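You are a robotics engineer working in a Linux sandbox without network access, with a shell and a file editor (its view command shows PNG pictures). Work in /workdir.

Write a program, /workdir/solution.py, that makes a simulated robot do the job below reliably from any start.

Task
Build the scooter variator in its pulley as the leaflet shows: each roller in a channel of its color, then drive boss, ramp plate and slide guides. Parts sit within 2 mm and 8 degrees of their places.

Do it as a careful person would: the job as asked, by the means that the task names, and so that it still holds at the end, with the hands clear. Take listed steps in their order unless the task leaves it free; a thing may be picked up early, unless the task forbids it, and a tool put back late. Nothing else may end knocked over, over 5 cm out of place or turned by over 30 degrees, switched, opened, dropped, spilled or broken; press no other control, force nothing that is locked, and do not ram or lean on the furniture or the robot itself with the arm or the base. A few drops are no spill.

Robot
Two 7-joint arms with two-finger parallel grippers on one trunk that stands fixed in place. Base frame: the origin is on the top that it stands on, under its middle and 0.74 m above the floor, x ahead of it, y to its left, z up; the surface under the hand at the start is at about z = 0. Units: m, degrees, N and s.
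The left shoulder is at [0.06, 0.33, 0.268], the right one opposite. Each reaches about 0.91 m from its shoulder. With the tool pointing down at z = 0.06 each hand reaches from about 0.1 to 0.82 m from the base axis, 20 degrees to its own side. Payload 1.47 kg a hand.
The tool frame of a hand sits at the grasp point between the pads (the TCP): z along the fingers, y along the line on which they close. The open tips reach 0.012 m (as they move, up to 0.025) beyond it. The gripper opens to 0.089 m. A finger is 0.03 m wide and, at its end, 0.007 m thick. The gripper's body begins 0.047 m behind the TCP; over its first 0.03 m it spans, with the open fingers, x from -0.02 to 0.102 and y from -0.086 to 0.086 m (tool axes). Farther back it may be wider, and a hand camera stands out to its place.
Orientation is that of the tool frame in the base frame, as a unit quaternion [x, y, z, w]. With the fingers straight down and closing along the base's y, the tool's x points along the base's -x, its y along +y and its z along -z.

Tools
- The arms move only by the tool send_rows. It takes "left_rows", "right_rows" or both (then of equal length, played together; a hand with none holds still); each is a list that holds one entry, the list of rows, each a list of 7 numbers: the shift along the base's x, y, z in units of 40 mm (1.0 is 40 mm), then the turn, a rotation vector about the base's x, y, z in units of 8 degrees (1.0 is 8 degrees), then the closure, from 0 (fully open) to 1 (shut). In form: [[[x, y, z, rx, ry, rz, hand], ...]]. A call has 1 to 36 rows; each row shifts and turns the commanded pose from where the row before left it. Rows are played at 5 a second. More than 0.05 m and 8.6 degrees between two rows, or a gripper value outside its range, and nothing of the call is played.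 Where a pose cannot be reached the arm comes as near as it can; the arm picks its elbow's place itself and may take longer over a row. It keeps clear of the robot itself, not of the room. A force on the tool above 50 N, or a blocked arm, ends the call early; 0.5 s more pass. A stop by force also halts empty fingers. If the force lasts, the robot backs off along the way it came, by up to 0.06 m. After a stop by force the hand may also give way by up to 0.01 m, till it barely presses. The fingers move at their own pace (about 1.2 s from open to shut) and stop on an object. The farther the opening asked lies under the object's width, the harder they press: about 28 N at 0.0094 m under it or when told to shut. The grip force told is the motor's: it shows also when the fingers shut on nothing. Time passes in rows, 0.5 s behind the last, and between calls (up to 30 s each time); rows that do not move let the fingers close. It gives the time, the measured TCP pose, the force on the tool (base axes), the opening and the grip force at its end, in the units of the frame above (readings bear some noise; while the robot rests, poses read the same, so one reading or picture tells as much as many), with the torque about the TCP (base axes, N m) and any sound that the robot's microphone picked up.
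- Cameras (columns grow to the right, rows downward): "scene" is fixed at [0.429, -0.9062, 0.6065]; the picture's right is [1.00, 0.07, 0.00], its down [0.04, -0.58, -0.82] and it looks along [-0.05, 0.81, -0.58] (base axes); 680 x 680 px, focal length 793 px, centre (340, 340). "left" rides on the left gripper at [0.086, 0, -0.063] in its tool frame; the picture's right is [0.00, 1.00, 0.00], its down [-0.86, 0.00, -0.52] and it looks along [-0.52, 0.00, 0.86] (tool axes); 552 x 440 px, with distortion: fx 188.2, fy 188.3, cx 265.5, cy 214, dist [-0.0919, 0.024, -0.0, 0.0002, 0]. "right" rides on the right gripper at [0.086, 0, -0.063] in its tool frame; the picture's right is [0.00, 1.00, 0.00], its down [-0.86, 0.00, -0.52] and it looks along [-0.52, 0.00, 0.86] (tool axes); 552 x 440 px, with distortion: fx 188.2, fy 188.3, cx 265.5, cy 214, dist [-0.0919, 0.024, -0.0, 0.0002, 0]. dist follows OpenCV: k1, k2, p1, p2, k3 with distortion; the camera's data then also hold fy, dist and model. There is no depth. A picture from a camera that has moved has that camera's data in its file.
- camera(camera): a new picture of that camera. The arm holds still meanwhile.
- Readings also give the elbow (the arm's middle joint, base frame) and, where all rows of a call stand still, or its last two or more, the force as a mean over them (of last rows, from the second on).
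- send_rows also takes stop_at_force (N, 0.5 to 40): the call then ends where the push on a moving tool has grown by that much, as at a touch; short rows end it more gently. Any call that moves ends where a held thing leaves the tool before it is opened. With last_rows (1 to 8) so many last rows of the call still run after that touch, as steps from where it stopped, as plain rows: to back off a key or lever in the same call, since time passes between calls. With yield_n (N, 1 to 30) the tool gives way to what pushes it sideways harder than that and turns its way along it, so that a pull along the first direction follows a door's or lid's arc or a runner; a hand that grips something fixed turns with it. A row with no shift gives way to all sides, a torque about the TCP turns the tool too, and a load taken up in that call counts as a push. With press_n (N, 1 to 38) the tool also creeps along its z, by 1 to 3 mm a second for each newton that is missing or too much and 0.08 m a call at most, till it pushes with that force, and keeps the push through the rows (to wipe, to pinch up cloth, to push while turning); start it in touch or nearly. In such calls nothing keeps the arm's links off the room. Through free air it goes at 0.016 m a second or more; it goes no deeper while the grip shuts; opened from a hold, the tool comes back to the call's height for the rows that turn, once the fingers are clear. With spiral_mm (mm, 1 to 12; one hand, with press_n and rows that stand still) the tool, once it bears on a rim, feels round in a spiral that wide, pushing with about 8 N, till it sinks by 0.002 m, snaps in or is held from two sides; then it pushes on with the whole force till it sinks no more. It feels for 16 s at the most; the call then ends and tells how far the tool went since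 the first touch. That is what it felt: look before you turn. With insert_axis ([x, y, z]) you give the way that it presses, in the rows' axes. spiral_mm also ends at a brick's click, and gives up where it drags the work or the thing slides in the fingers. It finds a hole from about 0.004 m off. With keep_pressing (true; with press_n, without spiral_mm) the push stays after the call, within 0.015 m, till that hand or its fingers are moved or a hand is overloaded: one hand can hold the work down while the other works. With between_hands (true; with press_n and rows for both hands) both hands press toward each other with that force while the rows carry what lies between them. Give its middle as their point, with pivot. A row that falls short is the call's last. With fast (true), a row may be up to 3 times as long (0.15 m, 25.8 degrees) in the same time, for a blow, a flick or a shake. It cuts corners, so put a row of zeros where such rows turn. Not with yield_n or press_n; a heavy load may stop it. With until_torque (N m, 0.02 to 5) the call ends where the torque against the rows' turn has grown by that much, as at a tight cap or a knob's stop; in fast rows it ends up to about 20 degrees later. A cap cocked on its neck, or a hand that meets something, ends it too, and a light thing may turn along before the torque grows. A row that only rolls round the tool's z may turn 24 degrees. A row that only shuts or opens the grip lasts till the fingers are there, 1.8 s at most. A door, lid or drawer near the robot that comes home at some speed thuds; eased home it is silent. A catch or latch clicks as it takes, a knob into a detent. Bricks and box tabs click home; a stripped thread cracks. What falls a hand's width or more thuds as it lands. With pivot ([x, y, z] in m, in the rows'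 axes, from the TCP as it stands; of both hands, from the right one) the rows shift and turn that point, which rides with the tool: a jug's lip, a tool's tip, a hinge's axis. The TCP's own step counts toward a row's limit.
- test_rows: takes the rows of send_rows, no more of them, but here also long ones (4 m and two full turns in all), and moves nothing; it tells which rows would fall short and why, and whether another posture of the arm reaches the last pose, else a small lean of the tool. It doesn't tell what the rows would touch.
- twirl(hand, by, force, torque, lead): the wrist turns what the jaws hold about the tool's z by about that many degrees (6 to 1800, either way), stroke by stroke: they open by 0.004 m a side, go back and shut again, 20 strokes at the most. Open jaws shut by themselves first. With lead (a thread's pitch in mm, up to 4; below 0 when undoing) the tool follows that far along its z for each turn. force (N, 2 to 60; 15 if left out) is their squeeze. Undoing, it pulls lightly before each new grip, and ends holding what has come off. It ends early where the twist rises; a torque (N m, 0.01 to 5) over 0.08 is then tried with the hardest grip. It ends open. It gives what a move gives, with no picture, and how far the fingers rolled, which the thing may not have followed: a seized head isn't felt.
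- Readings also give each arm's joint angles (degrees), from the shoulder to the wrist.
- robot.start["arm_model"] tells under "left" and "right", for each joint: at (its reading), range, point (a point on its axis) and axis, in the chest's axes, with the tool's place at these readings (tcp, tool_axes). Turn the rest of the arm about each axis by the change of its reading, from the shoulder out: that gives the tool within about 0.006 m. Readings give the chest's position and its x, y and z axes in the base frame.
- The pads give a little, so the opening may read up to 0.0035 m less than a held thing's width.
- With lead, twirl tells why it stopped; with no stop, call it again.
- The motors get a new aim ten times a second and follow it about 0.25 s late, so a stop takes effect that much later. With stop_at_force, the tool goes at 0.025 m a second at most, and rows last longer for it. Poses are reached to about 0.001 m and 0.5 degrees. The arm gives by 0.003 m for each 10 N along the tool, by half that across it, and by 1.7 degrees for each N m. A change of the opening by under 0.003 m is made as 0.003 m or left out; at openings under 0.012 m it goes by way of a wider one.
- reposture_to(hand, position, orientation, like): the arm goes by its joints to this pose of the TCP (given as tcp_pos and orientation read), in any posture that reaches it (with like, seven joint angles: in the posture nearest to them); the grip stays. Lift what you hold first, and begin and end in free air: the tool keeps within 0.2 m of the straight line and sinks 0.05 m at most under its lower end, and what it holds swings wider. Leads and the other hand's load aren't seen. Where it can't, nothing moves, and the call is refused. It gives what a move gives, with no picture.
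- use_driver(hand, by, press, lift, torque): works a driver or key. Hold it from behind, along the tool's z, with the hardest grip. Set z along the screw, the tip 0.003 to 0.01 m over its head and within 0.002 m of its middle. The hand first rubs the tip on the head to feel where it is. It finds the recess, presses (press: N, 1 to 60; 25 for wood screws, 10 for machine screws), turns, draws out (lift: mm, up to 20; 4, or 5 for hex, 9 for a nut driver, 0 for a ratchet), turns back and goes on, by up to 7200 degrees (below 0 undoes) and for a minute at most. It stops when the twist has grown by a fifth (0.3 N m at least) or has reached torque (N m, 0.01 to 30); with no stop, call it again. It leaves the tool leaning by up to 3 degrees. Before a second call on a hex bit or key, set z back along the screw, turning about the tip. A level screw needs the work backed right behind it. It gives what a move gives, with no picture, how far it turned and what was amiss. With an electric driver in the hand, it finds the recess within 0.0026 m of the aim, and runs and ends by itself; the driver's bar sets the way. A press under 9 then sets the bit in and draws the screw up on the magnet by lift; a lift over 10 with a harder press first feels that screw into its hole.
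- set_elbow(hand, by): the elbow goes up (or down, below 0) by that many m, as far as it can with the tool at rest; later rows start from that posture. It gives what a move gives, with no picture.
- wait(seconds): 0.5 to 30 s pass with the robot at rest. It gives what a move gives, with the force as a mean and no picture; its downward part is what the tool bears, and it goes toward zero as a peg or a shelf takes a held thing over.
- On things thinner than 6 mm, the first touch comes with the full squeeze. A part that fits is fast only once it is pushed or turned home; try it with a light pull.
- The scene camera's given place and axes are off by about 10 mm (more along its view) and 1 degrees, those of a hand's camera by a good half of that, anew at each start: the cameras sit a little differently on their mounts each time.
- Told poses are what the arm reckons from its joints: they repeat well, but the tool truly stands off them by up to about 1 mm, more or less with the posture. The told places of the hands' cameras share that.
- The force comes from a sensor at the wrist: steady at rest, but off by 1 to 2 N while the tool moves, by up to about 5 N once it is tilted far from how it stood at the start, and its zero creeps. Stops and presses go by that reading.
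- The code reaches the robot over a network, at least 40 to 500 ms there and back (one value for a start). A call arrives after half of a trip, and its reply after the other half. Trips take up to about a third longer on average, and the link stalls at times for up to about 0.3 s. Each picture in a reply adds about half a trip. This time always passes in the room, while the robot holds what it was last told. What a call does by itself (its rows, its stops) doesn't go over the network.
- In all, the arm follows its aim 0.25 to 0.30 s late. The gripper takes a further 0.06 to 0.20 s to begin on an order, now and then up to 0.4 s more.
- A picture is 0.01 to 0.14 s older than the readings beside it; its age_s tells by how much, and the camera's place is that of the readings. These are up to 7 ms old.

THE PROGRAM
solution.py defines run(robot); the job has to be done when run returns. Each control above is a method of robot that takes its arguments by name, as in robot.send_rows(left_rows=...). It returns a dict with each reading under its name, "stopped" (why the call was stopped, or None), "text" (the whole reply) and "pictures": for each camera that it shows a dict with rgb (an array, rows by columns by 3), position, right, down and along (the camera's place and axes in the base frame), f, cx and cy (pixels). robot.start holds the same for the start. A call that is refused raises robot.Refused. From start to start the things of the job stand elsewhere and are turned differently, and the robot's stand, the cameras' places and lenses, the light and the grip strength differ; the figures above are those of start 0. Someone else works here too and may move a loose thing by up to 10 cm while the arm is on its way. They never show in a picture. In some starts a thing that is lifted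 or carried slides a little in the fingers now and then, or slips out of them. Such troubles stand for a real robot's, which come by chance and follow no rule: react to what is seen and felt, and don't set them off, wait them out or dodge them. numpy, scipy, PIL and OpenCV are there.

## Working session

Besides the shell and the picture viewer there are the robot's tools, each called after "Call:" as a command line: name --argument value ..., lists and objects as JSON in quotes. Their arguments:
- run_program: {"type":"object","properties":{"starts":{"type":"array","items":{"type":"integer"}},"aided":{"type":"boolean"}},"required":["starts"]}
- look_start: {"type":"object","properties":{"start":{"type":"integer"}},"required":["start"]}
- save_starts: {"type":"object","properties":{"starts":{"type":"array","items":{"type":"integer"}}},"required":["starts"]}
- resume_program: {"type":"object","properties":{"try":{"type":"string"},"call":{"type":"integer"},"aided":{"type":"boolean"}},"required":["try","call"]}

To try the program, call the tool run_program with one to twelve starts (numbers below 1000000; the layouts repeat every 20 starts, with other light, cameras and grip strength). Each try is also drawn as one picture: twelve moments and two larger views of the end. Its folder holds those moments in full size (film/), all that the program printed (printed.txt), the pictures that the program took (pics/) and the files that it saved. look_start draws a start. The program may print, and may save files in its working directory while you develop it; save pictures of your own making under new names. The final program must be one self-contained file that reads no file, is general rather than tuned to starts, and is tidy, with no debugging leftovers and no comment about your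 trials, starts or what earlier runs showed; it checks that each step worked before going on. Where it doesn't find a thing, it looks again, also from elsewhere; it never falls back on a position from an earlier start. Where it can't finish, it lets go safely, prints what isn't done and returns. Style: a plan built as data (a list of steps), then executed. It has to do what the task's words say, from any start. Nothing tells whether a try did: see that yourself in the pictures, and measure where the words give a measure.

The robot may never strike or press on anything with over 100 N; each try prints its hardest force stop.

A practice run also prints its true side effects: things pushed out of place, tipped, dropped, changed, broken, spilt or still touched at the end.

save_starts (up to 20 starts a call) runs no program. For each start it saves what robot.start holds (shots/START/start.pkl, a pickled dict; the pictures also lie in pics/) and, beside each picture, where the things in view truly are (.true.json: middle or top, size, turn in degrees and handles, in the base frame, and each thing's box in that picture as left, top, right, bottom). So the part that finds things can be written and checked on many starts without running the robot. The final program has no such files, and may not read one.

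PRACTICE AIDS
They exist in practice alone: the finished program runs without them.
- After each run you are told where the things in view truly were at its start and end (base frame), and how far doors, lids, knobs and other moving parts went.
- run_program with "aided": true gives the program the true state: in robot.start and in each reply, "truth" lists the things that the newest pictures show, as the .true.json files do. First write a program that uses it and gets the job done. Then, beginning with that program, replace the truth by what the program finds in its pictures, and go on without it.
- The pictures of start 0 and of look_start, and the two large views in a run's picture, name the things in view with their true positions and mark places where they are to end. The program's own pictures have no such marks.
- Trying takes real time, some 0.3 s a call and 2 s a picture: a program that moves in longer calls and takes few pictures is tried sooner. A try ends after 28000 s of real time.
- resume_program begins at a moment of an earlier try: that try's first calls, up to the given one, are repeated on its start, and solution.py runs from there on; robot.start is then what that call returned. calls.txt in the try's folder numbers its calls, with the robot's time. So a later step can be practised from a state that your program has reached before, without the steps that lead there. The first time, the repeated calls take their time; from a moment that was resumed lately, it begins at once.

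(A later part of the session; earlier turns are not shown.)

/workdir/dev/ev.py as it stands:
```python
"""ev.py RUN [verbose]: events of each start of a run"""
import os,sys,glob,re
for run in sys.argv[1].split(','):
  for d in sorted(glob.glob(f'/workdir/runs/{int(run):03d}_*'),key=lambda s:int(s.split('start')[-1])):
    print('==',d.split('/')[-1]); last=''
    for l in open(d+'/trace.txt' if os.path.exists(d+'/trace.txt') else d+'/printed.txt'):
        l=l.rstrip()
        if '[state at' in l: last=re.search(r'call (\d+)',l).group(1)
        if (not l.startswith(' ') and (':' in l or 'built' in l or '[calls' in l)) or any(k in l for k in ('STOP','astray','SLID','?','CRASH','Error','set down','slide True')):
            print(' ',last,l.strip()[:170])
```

```bash
cd /workdir && grep -v "hovers\|hypo\|tilted\|search" runs/072_start151/trace.txt | cut -c1-170 | head -40; python3 dev/ev.py 72 | cut -c1-130
```

```text
    [pic 0 review]
    pulley [-0.06 -0.06  0.03  0.18] 122.0
    roller? [0.74 0.88 0.  ]
yellow roller at 180 degrees
    [state at call 443, cpu 1]
    choices [(-8.1, [0.05, 0.03], 'right', False), (-8.8, [0.05, 0.03], 'left', False)]
    [pic 1 examine]
    [unreach] right [ 0.052  0.031  0.102 20.     0.   ] 5 right hand would fall short: row 2, 3, 4 (row 2: the arm would meet the robot's body; short by 0.009 m and 2.0 
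    [pic 2 examine]
    examined [52.7 30.6 10.3] 0.2 [52.9 30.7  9.3] 139.7 up [ 0. -1.  0.] 0.046
    choices [(-7.8, [0.05, 0.03], 'right', False), (-8.5, [0.05, 0.03], 'left', False)]
    [unreach] right [  0.07    0.032   0.028 184.668 -32.   ] 6 right hand would fall short: row 6 (row 6: the arm would meet the robot's body; short by 0.039 m and 0.0 d
    [unreach] right [  0.07    0.032   0.028 184.668 -32.   ] 6 right hand would fall short: row 6 (row 6: the arm would meet the robot's body; short by 0.039 m and 0.0 d
    [unreach] right [  0.07    0.032   0.028 184.668 -32.   ] 6 right hand would fall short: row 6 (row 6: the arm would meet the robot's body; short by 0.039 m and 0.0 d
    [unreach] right [  0.07    0.032   0.028 184.668 -32.   ] 6 right hand would fall short: row 6 (row 6: the arm would meet the robot's body; short by 0.039 m and 0.0 d
    [unreach] right [  0.07    0.032   0.028 184.668 -32.   ] 6 right hand would fall short: row 6 (row 6: the arm would meet the robot's body; short by 0.039 m and 0.0 d
yellow roller at 180 degrees: the right hand finds no way
    [unreach] right [  0.029   0.012   0.16  220.      0.   ] 5 right hand would fall short: row 3, 4 (row 3: the arm would meet the robot's body; short by 0.003 m and 0.
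    [unreach] right [  0.047   0.001   0.16  260.      0.   ] 5 right hand would fall short: row 3, 4, 5 (row 3: the arm would meet the robot's body; short by 0.004 m and
    [unreach] right [  0.022   0.031   0.16  180.      0.   ] 5 right hand would fall short: row 3, 4, 5 (row 3: the arm would meet the robot's body; short by 0.005 m and
    [unreach] right [  0.067   0.005   0.16  300.      0.   ] 5 right hand would fall short: row 3, 4, 5 (row 3: the arm would meet the robot's body; short by 0.007 m and
    [unreach] right [  0.08    0.021   0.16  340.      0.   ] 5 right hand would fall short: row 2, 3, 4, 5 (row 2: the arm would meet the robot's body; short by 0.002 m 
    [unreach] right [ 0.08   0.041  0.16  20.     0.   ] 5 right hand would fall short: row 2, 3, 4, 5 (row 2: the arm would meet the robot's body; short by 0.005 m and 2
    [unreach] right [  0.029   0.05    0.16  140.      0.   ] 5 right hand would fall short: row 3, 4, 5 (row 3: the arm would meet the robot's body; short by 0.002 m and
    [pic 3 free_hand]
    [pic 4 review]
    pulley [ 0.21 -0.32  0.02 -0.07] 123.0
yellow roller at 180 degrees
    [state at call 476, cpu 6]
    choices [(-8.5, [0.05, 0.03], 'left', False), (-10.3, [0.05, 0.03], 'right', False)]
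    [pic 5 examine]
yellow roller at 180 degrees: the yellow roller is not where it was seen
yellow roller at 180 degrees
    [state at call 493, cpu 6]
    choices []
    choices [(-0.8, [0.31, -0.08], 'left', True), (-1.2, [0.31, -0.08], 'right', True), (-4.5, [0.31, -0.08], 'left', False)]
    [pic 7 examine]
yellow roller at 180 degrees: the yellow roller is not where it was seen
    [pic 8 review]
    pulley [-0.92  0.77  0.1  -0.49] 111.0
== 072_start151
   roller? [0.74 0.88 0.  ]
  443 yellow roller at 180 degrees: the right hand finds no way
  476 yellow roller at 180 degrees: the yellow roller is not where it was seen
  493 yellow roller at 180 degrees: the yellow roller is not where it was seen
  505 yellow roller at 180 degrees: the left hand finds no way
  541 yellow roller at 180 degrees: the right hand finds no way
  589 yellow roller at 180 degrees: the yellow roller is not where it was seen
  684 yellow roller at 180 degrees: the right hand finds no way
  805 yellow roller at 180 degrees: the yellow roller is not where it was seen
  901 yellow roller at 180 degrees: the yellow roller is not where it was seen
  1015 yellow roller at 180 degrees: the right hand finds no way
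  1136 yellow roller at 180 degrees: the yellow roller is not where it was seen
  1230 yellow roller at 180 degrees: the yellow roller is not where it was seen
  1345 yellow roller at 180 degrees: the right hand finds no way
  1467 yellow roller at 180 degrees: the yellow roller is not where it was seen
  1560 yellow roller at 180 degrees: the yellow roller is not where it was seen
  1674 yellow roller at 180 degrees: the right hand finds no way
  1674 Giving up: the yellow roller at 180 degrees has failed 16 times
  1674 Not done: yellow roller at 180 degrees, drive boss, ramp plate, slide guide at 30 degrees, slide guide at 150 degrees, slid
  1674 [calls 1796]
```

```bash
cd /workdir; ls dev dev/src 2>/dev/null | head -80; grep -n "LEANS" -r src dev/src 2>/dev/null; cat dev/build.sh
```

```text
dev:
build.sh
c1.py
c2.py
c3.py
c4.py
c5.py
cal0.pkl
cast.py
checks.py
debug.py
e1.py
e2.py
e3.py
e4.py
e5.py
elb.py
ev.py
evb.py
evblob.py
evi.py
explib.py
geo.py
kin.py
ld.py
margins.py
moved.py
plan.py
reid.py
res.sh
sh.py
showf.py
stray_fit.py
stub.py
sub.py
swing.py
vw.py
x0.npy
x_drop.py
x_drop2.py
x_drop3.py
src/60_shop.py:375:                merit -= 3 + awkwardness(kind, pinch, where, poses) + 2 * (poses[:, 4] == LEANS[0])
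src/45_grips.py:39:LEANS = (-32, -22, -12, 0, 12, 24, 36, 50)
src/45_grips.py:99:        choices = LEANS, span(0.01, 0.005), np.arange(-0.009, 0.003, 0.001) if astray else span(0.005, 0.0025)
src/45_grips.py:101:        choices = LEANS[1:-1], span(0.008, 0.004), [0, -0.002, -0.004]
src/45_grips.py:123:    ups = tool_axes(lattice([0], [0], [0], [0], np.linspace(LEANS[1], LEANS[-1], 19)))[:, 2].T
#!/bin/bash
cd /workdir
if [ "$1" = final ]; then cat src/*.py | grep -v '# dbg$' > solution.py; else cat src/*.py dev/debug.py $1 > solution.py; fi
python3 -c "import ast;ast.parse(open('solution.py').read())" && wc -l solution.py
```

```bash
cd /workdir; cat src/45_grips.py
```

```text
# ---------------------------------------------------------------- holding a part

@dataclass(frozen=True)
class Pinch:
    """A place where the pads can hold a part, in the part's frame."""
    width: float
    face: np.ndarray            # points midway between the two faces that the pads press on
    depth: float                # how far the finger tips go beyond the middle of these
    line: tuple = None          # along which the fingers close; None is any line across the part's z
    collar: tuple = ()          # (radius, z) of rings that stand out beside the pads
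    headings: tuple = tuple(range(0, 360, 30))      # from which it is taken if it stands and has no line
    askew: bool = False         # these hold however it lies, for it turns as the fingers close
    cost: float = 0.0
    give: float = 0.0015        # by how much the opening may read less than the width


def on_axis(low, high):
    return lattice([0], [0], np.linspace(low, high, 6)) * MM


# The first pinch of each shape is the one with which it is seated; those askew get it out of a tight spot.
ANY_HEADING = tuple(range(0, 360, 15))
PINCHES = {
    "roller": [Pinch(0.015, ring(0.0085, 0, 24), 0.0, (0, 0, 1)),
               Pinch(0.020, on_axis(-6, 6), 0.003, headings=ANY_HEADING),
               Pinch(0.018, on_axis(-6, 6) - [0, 0.0075, 0], 0.003, cost=4),
               Pinch(0.024, on_axis(-4, 4), 0.003, headings=ANY_HEADING, askew=True, cost=2)],
    "boss": [Pinch(0.020, on_axis(38, 47), 0.0065, collar=((0.016, 0.034),)),
             Pinch(0.026, on_axis(4, 24), 0.004, collar=((0.016, 0.034),)),
             Pinch(0.032, on_axis(32.5, 34), 0.006),
             Pinch(0.050, ring(0.008, 0.025, 24), 0.004, (0, 0, 1), cost=2)],
    "plate": [Pinch(0.032, on_axis(12, 17), 0.004, collar=((0.021, 0.009), (0.028, 0.009)),
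                    headings=tuple(lattice([0, 120, 240], [0, -25, 25]).sum(1)), give=0.0035)],
    "guide": [Pinch(0.017, lattice([-5, 0, 5], [0], [7, 10, 13]) * MM, 0.0035, (0, 1, 0)),
              Pinch(0.015, lattice([0], [-6, 0, 6], [7, 10, 13]) * MM, 0.0035, (1, 0, 0)),
              Pinch(0.015, lattice([-3, 1, 5], [-3.5, 3.5], [7.5]) * MM, 0.002, (0, 0, 1)),
              Pinch(0.022, on_axis(6, 12), 0.003, headings=ANY_HEADING, askew=True, cost=2)],
}
LEANS = (-32, -22, -12, 0, 12, 24, 36, 50)


@dataclass
class Load:
    kind: Kind
    where: np.ndarray   # the part's frame in the tool frame

    @property
    def points(self):
        return carry(self.where, corners(self.kind.solids))

    def balls(self):
        return np.column_stack([self.points[::3], np.full(len(self.points[::3]), 0.001)])

    def pose_for(self, where):
        return pose_of(where @ np.linalg.inv(self.where))


@dataclass
class Grasp:
    pose: np.ndarray
    pinch: Pinch
    opening: float

    def took(self, opening, squarely):
        """Whether fingers that stopped at this opening hold the part."""
        least, most = (-self.pinch.give, 0.0007) if squarely else (-0.011, 0.011)
        return opening > 0.007 and least < opening - self.pinch.width < most


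def load_of(kind, tool, where):
    """What a tool holds that has closed on a part. The pads centre it and square it up."""
    held = np.linalg.inv(tool) @ where
    if kind.shape == "roller" and abs(held[1, 2]) > 0.9:
        held[:3, :3], held[1, 3] = DOWN @ LYING, 0.0
    elif where[2, 2] > 0.998 and abs(tool[2, 2]) > 0.999 and kind.shape != "roller":
        yaw = bearing(where[:3, 0]) - pose_of(tool)[3]
        held[:3, :3], held[1, 3] = DOWN @ turn("z", 90 * round(yaw / 90) if kind is GUIDE else yaw), 0.0
    return Load(kind, held)


def tilt_of(kind, rise):
    """How far a part is from the attitude in which it is seated, from the rise of its own z."""
    angle = np.degrees(np.arccos(np.clip(rise, -1, 1)))
    return abs(angle - 90) if kind.shape == "roller" else angle


def pinch_poses(kind, pinch, where, direct, astray):
    """The poses that put the pads on a pinch, and how well each holds it.

    The direct ones hold the part so that it can go straight into the pulley."""
    if pinch.line is None:
        upright = abs(where[2, 2]) > 0.96
        headings = pinch.headings if upright or pinch.askew else (0, 180)
        yaws = bearing(where[:3, 0 if upright else 2]) + np.array(headings)
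    else:
        line = where[:3, :3] @ pinch.line
        yaws = bearing(line) + np.array([90, -90] if abs(line[2]) < 0.45 else [])
    if not direct:
        choices = LEANS, span(0.01, 0.005), np.arange(-0.009, 0.003, 0.001) if astray else span(0.005, 0.0025)
    elif kind.shape == "roller":
        choices = LEANS[1:-1], span(0.008, 0.004), [0, -0.002, -0.004]
    else:
        choices = [0], [0], [0]
    yaw, lean, aside, deeper = lattice(yaws, *choices).T
    reach, poses = finger_reach(pinch.width), np.column_stack([np.zeros((len(yaw), 3)), yaw, lean])
    axes = tool_axes(poses)
    offsets = np.column_stack([aside, 0 * aside, pinch.depth + deeper - reach])
    poses[:, :3] = carry(where, pinch.face.mean(0)) + np.einsum("nij,nj->ni", axes, offsets)

    def in_tool(points):
        return np.moveaxis((carry(where, points) - poses[:, None, :3]) @ axes, -1, 0)

    x, _, z = in_tool(pinch.face)
    cover = ((abs(x) < FINGER_HALF_WIDTH - 0.0015) & (z < reach - 0.0018)).mean(1)
    for radius, height in pinch.collar:
        x, y, z = in_tool(ring(radius, height, 36))
        cover[((abs(x) < FINGER_HALF_WIDTH + 0.001) & (z < reach + 0.001) & (abs(y) > pinch.width / 2)).any(1)] = 0
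    return poses[cover > 0.15], (2 * np.sqrt(cover) - 40 * abs(aside) - pinch.cost)[cover > 0.15]


def awkwardness(kind, pinch, where, poses):
    """For each grasp: how far from upright the part stays, and how far it falls, when set down at its best lean."""
    ups = tool_axes(lattice([0], [0], [0], [0], np.linspace(LEANS[1], LEANS[-1], 19)))[:, 2].T
    points = (carry(where, corners(kind.solids)[::5]) - poses[:, None, :3]) @ tool_axes(poses)
    tips = lattice([-FINGER_HALF_WIDTH, FINGER_HALF_WIDTH], [0], [finger_reach(pinch.width)])
    fall = ((points @ ups).min(1) - (tips @ ups).min(0)).clip(0)
    return (tilt_of(kind, where[:3, 2] @ tool_axes(poses) @ ups) / 15 + 130 * fall).min(1)


# ---------------------------------------------------------------- the seats

@dataclass(frozen=True)
class Seat:
    origin: tuple       # where the part's frame comes, for a seat at angle 0 in the pulley's frame
    turns: tuple        # its axes there, all alike by its symmetry
    entry: float        # the height above that from which it can touch the pulley
    force: float        # with which it is felt into place
    leeway: float       # how far above its place it may be let go


SEATS = {
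    "roller": Seat((0.038, 0, 0.045), tuple(turn("z", flip) @ turn("y", lean) @ LYING
                                            for flip in (0, 180) for lean in (0, 12, -12)), 0.008, 4, 0.0015),
    "boss": Seat((0, 0, 0.016), tuple(turn("z", range(0, 360, 30))), 0.033, 12, 0.018),
    "plate": Seat((0, 0, 0.0455), tuple(turn("z", FINS)), 0.017, 6, 0.0025),
    "guide": Seat((GUIDE_RADIUS, 0, 0.0487), (np.eye(3),), 0.014, 5, 0.0025),
}
```

```bash
cd /workdir; sed -n 1,470p src/60_shop.py
```

```text
# ---------------------------------------------------------------- the work

@dataclass(frozen=True)
class Step:
    kind: Kind
    angle: float = 0.0      # where its seat lies round the pulley

    def __str__(self):
        return self.kind.name + (f" at {self.angle:.0f} degrees" if self.kind not in (BOSS, PLATE) else "")


PLAN = [*(Step(RED, angle) for angle in CHANNELS["red"]),
        *(Step(YELLOW, angle) for angle in CHANNELS["yellow"]),
        Step(BOSS),
        Step(PLATE),
        *(Step(GUIDE, angle) for angle in FINS)]
TRIES_PER_STEP = 16
ALL_ROUND = np.arange(0, 360, 20)


class Workshop:
    def __init__(self, robot):
        self.robot = robot
        self.hands = [Hand(robot, side) for side in HANDS]
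        self.hand = self.room = self.pulley = None      # the working hand, the Room, the pulley's spot
        self.overviews, self.parts, self.done = [], [], set()
        self.touched = False        # the work may have changed since it was last checked
        self.misses = Counter()     # how often a hand has found no way to a step's seat
        self.bare = np.zeros(CELLS.shape[:2], bool)

    def sector(self, step):
        """The frame on the pulley's axis whose x points to the step's seat."""
        return pulley_frame(self.pulley) @ frame(turn("z", step.angle))

    def seats(self, step):
        seat = SEATS[step.kind.shape]
        return [self.sector(step) @ frame(axes, seat.origin) for axes in seat.turns]

    def mark(self, step, done):
        self.done = self.done | {step} if done else self.done - {step}

    # ------------------------------------------------------------ getting about

    def posts(self, but=None):
        """What stands on the mat, but for one part; for a part astray, the pulley in detail."""
        posts = [part.post for part in self.parts if part is not but and part.doubt < DOUBTFUL and not part.astray]
        if but is None or not but.astray:
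            return posts + [(*self.pulley[:2], *size) for size in STAND]
        relief = [(0, 0, 0.06, 0.0405), (0, 0, 0.02, HUB_Z), *((0.0585, a, 0.002, RIM_Z) for a in range(0, 360, 5)),
                  *((r, a, 0.0015, FIN_Z) for r, a in lattice([0.0475, 0.052, 0.056], FINS))]
        for step in self.done:
            relief += {"roller": [(0.03, step.angle, 0.009, 0.046)], "boss": [(0, 0, 0.016, 0.05), (0, 0, 0.01, 0.066)],
                       "plate": [(0, 0, 0.053, PLATE_TOP), (0, 0, 0.016, 0.064)],
                       "guide": [(GUIDE_RADIUS, step.angle, 0.0105, GUIDE_TOP)]}[step.kind.shape]
        return posts + [(*carry(pulley_frame(self.pulley), polar(r, a))[:2], *size) for r, a, *size in relief]

    def gaps(self, poses, balls, posts=(), leaflet_margin=LEAFLET_MARGIN):
        return (self.room.gap(ball_centres(poses, balls), posts, leaflet_margin) - balls[:, 3]).min(-1)

    def slack(self, hand, poses):
        """How far the arm is from its own limits, from the wall and from the other arm."""
        flange = poses[..., :3] - FLANGE * tool_axes(poses)[..., 2]
        return np.minimum.reduce([hand.slack(poses), (self.room.wall_gap(hand.elbow(poses)) - 0.08) / 0.04,
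                                  (norm((flange - self.other(hand).shoulder)[..., :2]) - 0.175) / 0.06])

    def ease(self, hand, poses):
        """How well the poses suit the arm: below 0 not at all, 1 at best."""
        return np.minimum(self.slack(hand, poses), self.gaps(poses, HAND_BALLS) / 0.015)

    def roominess(self, hand, places):
        """The ease with which the upright hand works at these places, from any side."""
        yaws = bearing(places - hand.shoulder)[:, None] + 180 + span(110, 55)
        poses = np.concatenate([places[:, None].repeat(yaws.shape[1], 1), np.stack([yaws, 0 * yaws], -1)], -1)
        return self.ease(hand, poses).min(-1)

    def ways(self, hand, goal, gate):
        """The ways to a pose that keep clear of the room and of the arm's limits."""
        balls = hand.balls()
        for way in hand.ways(hand.pose, goal, gate):
            poses = np.vstack([way[0], in_steps(way, 0.02, 10)])
            if all(spare.min() >= min(0.0, spare[0]) for spare in (self.gaps(poses, balls), self.slack(hand, poses))):
                yield way

    def travel(self, hand, options, gate=None):
        """Goes to the first pose of the first option whose poses are all in reach; returns its index."""
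        refused = []
        fresh = (index for index, poses in enumerate(options)
                 if not any(alike(poses[0], options[other][0]) for other in refused))
        plain = ((index, way) for index in itertools.islice(fresh, 60)
                 for way in itertools.islice(self.ways(hand, options[index][0], gate), 3 if gate else 1))
        detours = ((index, way) for index in itertools.islice(refused, 2)
                   for way in self.ways(hand, options[index][0], None))
        for index, way in itertools.chain(itertools.islice(plain, 15), detours):
            if hand.reaches([*way[1:], *options[index][1:]]):
                if not hand.follow(way):
                    raise Failed(f"the {hand.side} hand was stopped on its way")
                return index
            refused.append(index)
        raise NoWay(f"the {hand.side} hand finds no way")

    def visit(self, hand, poses, merit=0.0):
        """Goes to the one of these poses that is best to reach."""
        ease = self.ease(hand, poses)
        merit = merit + ease - abs(hand.roll(poses) - hand.roll(hand.pose)) / 300
        self.travel(hand, [[poses[i]] for i in np.argsort(-merit) if ease[i] > 0])

    def park(self, hand):
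        """Swings the arm up and outward, as far as the room lets it."""
        out, radius, roll = lattice(np.arange(-45, 121, 15), [0.25, 0.4], [-45, 45]).T
        headings = np.sign(hand.shoulder[1]) * out
        places = hand.shoulder * [1, 1, 0] + polar(radius, headings, 0.62 - 0.65 * radius)
        self.visit(hand, np.column_stack([places, headings + 180 + roll, 0 * roll]), out / 30 + 5 * radius)

    def other(self, hand):
        return next(other for other in self.hands if other is not hand)

    def take_over(self, hand):
        """Makes this the working hand, with the other out of its way."""
        try:
            if hand is not self.hand:
                self.park(self.other(hand))
                self.hand = hand
            if not hand.calibrated:
                self.calibrate(hand)
        except Failed:
            hand.setbacks += 1
            raise

    # ------------------------------------------------------------ looking

    def apart(self, view, kind):
        """The view without the pulley and its stand, if a part of this kind would blend with them."""
        return view.without(stand_outline(self.pulley, np.inf)) if kind in (BOSS, GUIDE) else view

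    def note(self, view):
        """Remembers the bare mat and the loose parts that the view shows."""
        mat, steep = view.shows("mat", CELLS), norm((CELLS - view.position)[..., :2]) < 1.3 * view.position[2]
        self.bare = np.where(steep & np.isfinite(mat), mat > 0.5, self.bare)
        self.parts = [part for part in self.parts if not gone(view, part)]
        for part in (part for kind in KINDS for part in blobs(self.apart(view, kind), kind)):
            if norm(part.position[:2] - self.pulley[:2]) < 0.082 or not self.room.holds(view, part.position):
                continue
            known = sorted((other for other in self.parts if other.kind is part.kind
                            and norm((other.position - part.position)[:2]) < part.kind.radius + 0.012),
                           key=lambda other: other.doubt)
            self.parts = [other for other in self.parts if other not in known[1:] or other.where is not None]
            if not known:
                self.parts.append(part)
            elif part.doubt < known[0].doubt + 0.05 and known[0].where is None:
                known[0].position, known[0].doubt = part.position, part.doubt

    def look_round(self):
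        """Finds the leaflet and the pulley, while the wrists unwind and rise for one view after another."""
        views = self.overviews = [hand.view_in(self.robot.start) for hand in self.hands]
        swings = [-np.copysign(45, hand.winding()) for hand in self.hands]
        for rise in (0, 0, 0.04, 0.04):
            for hand, swing in zip(self.hands, swings):
                hand.move(hand.pose + [0, 0, rise, swing, 0])
                views.append(hand.look())
            (leaflet, leaflet_fit), (pulley, pulley_fit) = find_leaflet(views), spot_pulley(views)
            print("  first look", leaflet.round(3), round(leaflet_fit, 2), pulley.round(3), round(pulley_fit, 2))  # dbg
            if leaflet_fit > 1.8 and pulley_fit > 2.6:
                break
        if min(leaflet_fit, pulley_fit) < 1.2:
            raise Failed("the leaflet and the pulley are not seen")
        self.room, self.pulley = Room(leaflet), np.r_[pulley, 0.0]
        for view in views:
            self.room.note_mat(view)
        for view in views:
            self.note(view)

    def calibrate(self, hand):
        """Looks at the pulley from several sides, to learn how the camera sits on the hand."""
        views, spots = [], []
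        centre, yaws, rim_only = self.pulley, np.arange(0, 120, 3), Step(PLATE) in self.done
        for k, roll in enumerate(np.linspace(100, -100, 5) * (1 if hand.roll(hand.pose) > 0 else -1)):
            radius, aside, twist = lattice([0.04, 0.02], np.arange(-180, 180, 30), [-30, 0, 30]).T
            places = polar(radius, 144 * k + aside, (0.115, 0.145)[k % 2]) + [*centre[:2], 0]
            poses = np.column_stack([places, bearing(places - hand.shoulder) + 180 + roll + twist, 0 * twist])
            try:
                self.visit(hand, poses, 30 * radius - abs(aside) / 200 - abs(twist) / 100)
            except NoWay:
                continue
            view = hand.look()
            self.overviews.append(view)
            spot, fit = match_marks(view, centre, 0.03, yaws, rim_only, span(0.016, 0.008))
            if fit > 0.3:
                views.append(view)
                spots.append(spot)
                centre, yaws = spots[0], spots[0][2] + span(9, 3)
        if len(views) < 3:
            if not self.other(hand).calibrated:
                self.pulley = np.r_[spot_pulley(self.overviews)[0], 0.0]
            raise Failed("the pulley's marks are not seen")
        spot, mount, agreeing = fit_pulley(views, spots, hand.mount, rim_only)
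        print("  calibrated", hand.side, spot.round(4), mount.round(4), agreeing, len(views))  # dbg
        if self.other(hand).calibrated:
            spot[2] = self.pulley[2] + wrap(spot[2] - self.pulley[2], 120)
        self.pulley, hand.mount = spot, mount
        if agreeing < (25 if rim_only else 60):
            raise Failed("the pulley's marks are not seen clearly")
        hand.calibrated = True
        for view in views:
            self.note(view)

    def see_pulley(self, view, rim_only):
        """Follows the pulley, which has some play in its stand; returns whether its marks are seen."""
        for reach, swing in ((0.002, 6), (0.008, 60)):
            matched, _ = match_marks(view, self.pulley, reach, self.pulley[2] + span(swing, 3), rim_only)
            fits = [fit_pulley([view], [guess], rim_only=rim_only) for guess in (self.pulley, matched)]
            spot, _, agreeing = max(fits, key=lambda fit: fit[2])
            print("    pulley", ((spot - self.pulley) * [1000, 1000, 1, 1000]).round(2), agreeing)  # dbg
            if agreeing >= 16:
                self.pulley = spot
                return True
        return False

    def look_at(self, hand, point, aheads=(0.08, 0.055, 0.03), yaws=ALL_ROUND, height=0.1):
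        """A view of the point, with the TCP that far ahead of it. At 0.086 the camera is right above."""
        yaw, ahead, z = lattice(yaws, aheads, [height, height + 0.06]).T
        poses = np.column_stack([polar(ahead, yaw, z) + [*point[:2], 0], yaw, 0 * yaw])
        self.visit(hand, poses, 30 * ahead - 15 * z)
        return hand.look()

    def promising(self, kind):
        return [part for part in self.parts if part.kind is kind and part.doubt < DOUBTFUL and len(part.refused) < 4]

    def search(self, kind):
        """Takes pictures from high up, from one place after another, till such a part shows."""
        known = len(self.promising(kind))
        for hand, aside, yaw in itertools.product((self.hand, self.other(self.hand)), (0, 0.25), (0, 120, 240)):
            places = self.pulley[:2] + lattice(span(0.3, 0.1), span(0.3, 0.1))
            poses = np.column_stack([places, np.tile([0.28, yaw + 60 * (aside > 0), 0], (len(places), 1))])
            try:
                self.take_over(hand)
                self.visit(hand, poses, -8 * norm(places - self.pulley[:2] - polar(aside, yaw + 60)[:2]))
            except Failed:
                continue
            view = hand.look()
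            self.room.note_mat(view)
            self.note(view)
            if len(self.promising(kind)) > known:
                return

    def examine(self, hand, part):
        """Looks at a part from close by, from above and from the side; returns the view from above."""
        kind, views, points = part.kind, [], []
        for aheads in ((0.08, 0.055, 0.03, -0.07), (0.0, -0.02, -0.05, -0.11)):
            view = self.look_at(hand, part.position, aheads, height=0.09 + kind.radius)
            views.append(view if part.astray else self.apart(view, kind))
            patches = lumps(views[-1], kind, self.pulley) if part.astray else blobs(views[-1], kind)
            near = [seen.position for seen in patches if norm(seen.position - part.position) < 0.024 + kind.radius]
            part.position = min(near, key=lambda position: norm(position - part.position), default=part.position)
            if not near and not points:
                part.where, part.doubt = None, part.doubt + 2 * DOUBTFUL
                self.note(views[0])
                raise Failed(f"the {kind.name} is not where it was seen")
            points.append(part.position)
        centre, miss = crossing(views, points)
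        fit = identify(views, kind, centre if miss < 0.004 else points[0], part.astray and kind is not PLATE)
        print("    examined", (centre * 1000).round(1), round(miss * 1000, 1), (fit.where[:3, 3] * 1000).round(1), bearing(fit.where[:3, 0]).round(1), "up", fit.where[2, :3].round(2), round(fit.misfit, 3))  # dbg
        if fit.misfit > (0.6 if part.astray else 0.45):
            part.where, part.doubt = None, part.doubt + 2 * DOUBTFUL
            raise Failed(f"what seemed a {kind.name} does not look like one")
        points = carry(fit.where, corners(kind.solids))
        if share(views[0], "mat", points.mean(0) * [1, 1, 0] + ring(kind.radius + 0.012, 0.0, 16)) > 0.8:
            fit.where[2, 3] -= points[:, 2].min()
        part.where, part.doubt = rested(kind, fit.where), 0.0
        part.position = carry(part.where, corners(kind.solids)).mean(0)
        part.clutter = [] if part.astray else clutter_round(views, kind, fit.where)
        self.parts = [other for other in self.parts if other is part or other.kind is not kind
                      or norm((other.position - part.position)[:2]) > kind.radius]
        self.note(views[0])
        return views[0]

    def guide_sits(self, hand, step):
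        """Whether the guide is in its place and at its height, seen from above and from the side."""
        middle, radial = self.seats(step)[0][:3, 3], self.pulley[2] + step.angle
        views = [self.look_at(hand, middle, height=0.11),
                 self.look_at(hand, middle, [0.016], radial + lattice([-90, 90], span(15, 15)).sum(1), 0.11)]
        above, aside = (guide_misses(view, self.sector(step)) for view in views)
        print("    guide", step.angle, (above * 1000).round(1), (aside * 1000).round(1))  # dbg
        return (abs(above) < 0.0025).all() and ((aside > -0.0013) & (aside < 0.0035)).all()

    def stray_boss(self):
        """The boss, if views from all round show it on top of the pulley."""
        views = []
        for yaw in range(0, 360, 60):
            with suppress(NoWay):
                views.append(self.look_at(self.hand, self.pulley, [0.0, -0.02], yaw + span(20, 20), 0.12))
        where = boss_on_pulley(views, self.pulley) if views else None
        return [] if where is None else [Part(BOSS, carry(where, 0.025 * UP), 0.0, where, astray=True)]

    def review(self, last):
        """Checks the work after a try at a step. Whatever is unexpected gets a second look, from another side."""
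        expected, yaws = set(self.done), ALL_ROUND
        for _ in range(2):
            view = self.look_at(self.hand, self.pulley, [0.055], yaws, 0.11)
            yaws = self.hand.pose[3] + np.arange(60, 301, 20)
            self.inspect(view, last)
            if self.done == expected:
                break

    def inspect(self, view, last):
        """Learns from a view down on the pulley which steps are done and what lies astray on it."""
        closed = covered(view, self.pulley)
        if not self.see_pulley(view, closed):
            raise Failed("the pulley's marks are not seen")
        self.note(view)
        boss_missing = last.kind is BOSS and last not in self.done
        covers = self.stray_boss() if boss_missing else list(lumps(view, PLATE, self.pulley))
        taken = [step for step in PLAN if step.kind is GUIDE and closed and notch_taken(view, self.sector(step))]
        for step in PLAN:
            if step.kind is GUIDE:
                self.mark(step, step in taken and self.guide_sits(self.hand, step))
            elif step.kind is PLATE:
                self.mark(step, closed and ((taken and step in self.done) or plate_sits(view, self.pulley)))
            elif not covers:
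                sector = self.sector(step)
                self.mark(step, boss_sits(view, sector) if step.kind is BOSS else roller_sits(view, sector, step.kind))

        perches = [frame(origin=0.003 * UP) @ self.seats(step)[0] for step in taken if step not in self.done]
        strays = [Part(GUIDE, where[:3, 3], 0.0, where, astray=True) for where in perches]
        if covers and Step(PLATE) not in self.done:
            strays = covers[:1]
        for kind in (GUIDE,) if Step(PLATE) in self.done else () if covers else (RED, YELLOW):
            seated = [carry(self.sector(step), [SEATED_RADIUS[kind.shape], 0, 0])
                      for step in [*self.done, *taken] if step.kind is kind]
            strays += [part for part in lumps(view, kind, self.pulley)
                       if all(norm((part.position - place)[:2]) > 0.009 for place in seated)]
        for stray, part in itertools.product(strays, self.parts):
            if part.astray and norm(part.position - stray.position) < 0.007:
                stray.refused, stray.tried = part.refused, part.tried
        self.parts = [part for part in self.parts if not part.astray] + strays
        for stray in strays: print("    astray", stray.kind.name, (carry(np.linalg.inv(pulley_frame(self.pulley)), stray.position) * 1000).round(1))  # dbg

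    # ------------------------------------------------------------ planning

    def endings(self, hand, step, load, start):
        """For each way of seating the load: the hand's pose and its merit, nan if out of reach."""
        poses = np.array([load.pose_for(seat) for seat in self.seats(step)])
        poses[:, 2] += FINGER_HALF_WIDTH * np.sin(np.radians(abs(poses[:, 4])))
        ease = self.ease(hand, poses)
        merit = ease - abs(poses[:, 4]) / 15 - abs(hand.roll(poses) - hand.roll(start)) / 600
        return poses, np.where(ease > 0, merit, np.nan)

    def grasps(self, hand, step, part, direct, leeway=0.0):
        """The hand's grasps of a part with their merits, the best first.

        Direct ones lead straight to the seat; the others set it down better first, and as a last resort
        may use up the margin that is kept round things."""
        kind = part.kind
        usual = frame(ATTITUDES[kind.shape][0][0], part.position * [1, 1, kind.shape == "roller"])
        where = usual if part.where is None else part.where
        if direct and tilt_of(kind, where[2, 2]) > 3:
            return []
        found, posts = [], self.posts(but=part)
        if carry(where, corners(kind.solids))[:, 2].min() > REST_Z / 2 and not part.astray:
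            posts.append((*part.position[:2], 0.04, REST_BARS_Z + 0.002))
        margin = min(LEAFLET_MARGIN, self.room.leaflet_gap(part.position) - 0.008)
        wary = 250 * (1 if part.astray else 1 + (not direct) + 2 * len(part.tried))
        for pinch, spare in itertools.product(PINCHES[kind.shape][:1 if direct else None], (0.014, 0.007)):
            if pinch.cost and len(found) > 40:
                break
            poses, hold = pinch_poses(kind, pinch, where, direct, part.astray)
            ease = self.ease(hand, poses)
            poses, hold, ease = poses[ease > 0], hold[ease > 0], ease[ease > 0]
            balls = np.vstack([hand_balls(pinch.width + spare), hand_balls(pinch.width)])
            gaps = self.gaps(poses, balls, posts, margin)
            poses, hold, ease, gaps = (values[gaps > -leeway] for values in (poses, hold, ease, gaps))
            cramped = np.minimum(self.gaps(poses, balls, part.clutter, margin), gaps).clip(None, 0.002) - 0.002
            merit = ease + hold + wary * cramped + 30 * spare - abs(poses[:, 4]) / (25 if direct else 80)
            merit -= sum(1.0 * (abs(wrap(poses[:, 3] - yaw)) < 25) for yaw in part.tried)
            if not direct:
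                merit -= 3 + awkwardness(kind, pinch, where, poses) + 2 * (poses[:, 4] == LEANS[0])
            for pose, value in zip(poses, merit):
                ending = self.endings(hand, step, load_of(kind, tool_frame(pose), where), pose)[1] if direct else [0]
                if np.isfinite(ending).any():
                    found.append((value + np.nanmax(ending), Grasp(pose, pinch, pinch.width + spare)))
        if not (found or direct or leeway):
            return self.grasps(hand, step, part, direct, 0.003)
        return sorted(found, key=lambda option: -option[0])

    def choose(self, step, parts):
        """The part to take next, the hand for it, and whether it can go straight to its seat."""
        choices = []
        for direct, part, hand in itertools.product((True, False), parts, self.hands):
            grasps = self.grasps(hand, step, part, direct)
            if grasps or (part.where is None and not direct):       # a closer look may yet show a grasp
                merit = grasps[0][0] if grasps else self.roominess(hand, part.position[None] + 0.1 * UP)[0] - 20
                merit += 0.7 * (hand is self.hand) - 2 * part.doubt
                setbacks = part.refused.count((hand.side, direct)) + direct * self.misses[step, hand] + hand.setbacks
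                choices.append((merit - 2.5 * setbacks, part, hand, direct))
        print("    choices", [(round(float(m), 1), p.position[:2].round(2).tolist(), h.side, d) for m, p, h, d in sorted(choices, key=lambda c: -c[0])[:3]])  # dbg
        return max(choices, key=lambda choice: choice[0])[1:] if choices else None

    # ------------------------------------------------------------ handling

    def pick(self, hand, step, part, direct, from_above):
        kind, where = part.kind, part.where
        grasps = [grasp for _, grasp in self.grasps(hand, step, part, direct)]
        if grasps:
            hand.set_opening(grasps[0].opening)
        over = carry(where, corners(kind.solids))[:, 2].max() + 0.012
        options = [[hand.aloft(grasp.pose, max(over, CARRY_Z)), grasp.pose] for grasp in grasps]
        grasp = grasps[self.travel(hand, options)]
        part.tried.append(grasp.pose[3])
        hand.set_opening(grasp.opening)
        if part.astray: print("    stray grasp", (carry(np.linalg.inv(pulley_frame(self.pulley)), grasp.pose[:3]) * 1000).round(1), grasp.pose[3:].round(), round(grasp.pinch.width, 4), round(grasp.opening, 4), len(grasps))  # dbg
        hand.move(hand.aloft(grasp.pose, over), step=0.02, rest=2)
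        if from_above is not None and len(part.tried) != 3:     # one try goes without: something may block the view
            view = self.apart(hand.look(), kind)
            where = refit([from_above, view], kind, where).where
            print("    again", ((where - part.where)[:3, 3] * 1000).round(1), round(float(misfit_of([view], kind, where)), 3), "grasp", grasp.pose[3:].round(), round(grasp.pinch.width, 4), round(grasp.opening, 4))  # dbg
            now, before = (misfit_of([one], kind, where) for one in (view, from_above))
            if now > max(0.45, 1.4 * before) or norm((where - part.where)[:2, 3]) > 0.003:
                part.where = None
                part.refused.pop()
                raise Failed(f"the {kind.name} has moved")
            where[2, 3] = part.where[2, 3]
            where = rested(kind, where)
        pose = pose_of(where @ np.linalg.inv(part.where) @ tool_frame(grasp.pose))
        hand.move(raised(pose, hand.pose[2] - pose[2] - 0.005), step=0.015, rest=2)
        by_feel = part.astray or (kind is PLATE and not direct)
        if by_feel:
            hand.feel_to(raised(pose, -0.0015), 3)
        elif hand.feel_to(raised(pose, 0.004), 5) or hand.move(pose, step=0.002, rest=2):
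            raise Failed(f"the fingers met something beside the {kind.name}")
        hand.set_opening(0.0)
        print("    gripped", hand.opening, ((hand.pose - pose)[:3] * 1000).round(1), hand.force)  # dbg
        if not grasp.took(hand.opening, direct):
            hand.set_opening(grasp.opening)
            raise Failed(f"the fingers missed the {kind.name}")
        self.parts.remove(part)
        hand.load = load_of(kind, hand.tool, where)
        if hand.feel_to(raised(hand.pose, 0.015), 15) if by_feel else hand.move(hand.aloft(hand.pose)):
            self.let_go(hand, 0.006)
            raise Failed(f"the {kind.name} is caught")

    def shove(self, hand, part):
        """Pushes a roller that is wedged beside the hub out along the walls, where the fingers can get round it."""
        offset = part.position - [*self.pulley[:2], 0]
        heading = self.pulley[2] + 60 * round((bearing(offset) - self.pulley[2]) / 60)
        start, end = polar([0.009, 0.027], heading, HUB_Z + finger_reach(0.0)) + [*self.pulley[:2], 0]
        poses = sorted((np.r_[start, heading + side, 0] for side in (-90, 90)), key=lambda pose: -self.ease(hand, pose))
        pose = poses[self.travel(hand, [[raised(pose, 0.03), pose] for pose in poses])]
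        hand.set_opening(0.0)
        hand.feel_to(pose, 3)
        hand.feel_to(np.r_[end[:2], hand.pose[2] + 0.0005, pose[3:]], 8)
        print("    shoved", ((hand.pose[:3] - end) * 1000).round(1), hand.force)  # dbg

    def set_down(self, hand, step):
        """Puts the load on a free place of the mat, as upright as the hand can turn it."""
        load = hand.load
        free = CELL * cv2.distanceTransform(self.bare.astype(np.uint8), cv2.DIST_L2, 5)[::3, ::3]
        places = CELLS[::3, ::3][free > load.kind.radius + 0.03]
        places = places[self.room.gap(places + 0.005 * UP, self.posts()) > 0.004]
        seat = self.seats(step)[0][None, :3, 3] + 0.03 * UP
        taker = max(self.hands, key=lambda taker: self.roominess(taker, seat)[0] - self.misses[step, taker]
                    + 0.5 * (taker is hand))
        roominess = 2 * self.roominess(taker, places + 0.025 * UP) + self.roominess(hand, places + 0.025 * UP)
        crowding = (0.16 - norm(places[:, :2] - self.pulley[:2])).clip(0)
        cost = 3 * norm(places[:, :2] - hand.pose[:2]) - roominess + 10 * crowding
        index, yaw, lean = lattice(np.argsort(cost)[:25], np.arange(0, 360, 30), np.arange(-42, 55, 6)).T
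        poses = np.column_stack([places[index.astype(int)], yaw, lean])
        axes, balls = tool_axes(poses), hand_balls(hand.opening + 0.012)
        part_low = (load.points @ axes[:, 2].T).min(0)
        hand_low = (balls[:, :3] @ axes[:, 2].T - balls[:, 3:]).min(0)
        poses[:, :3] -= axes @ load.points.mean(0) * [1, 1, 0] + np.minimum(part_low, hand_low)[:, None] * UP
        ease = np.minimum(self.ease(hand, poses), self.gaps(raised(poses, 0.016), balls, self.posts()) / 0.015)
```

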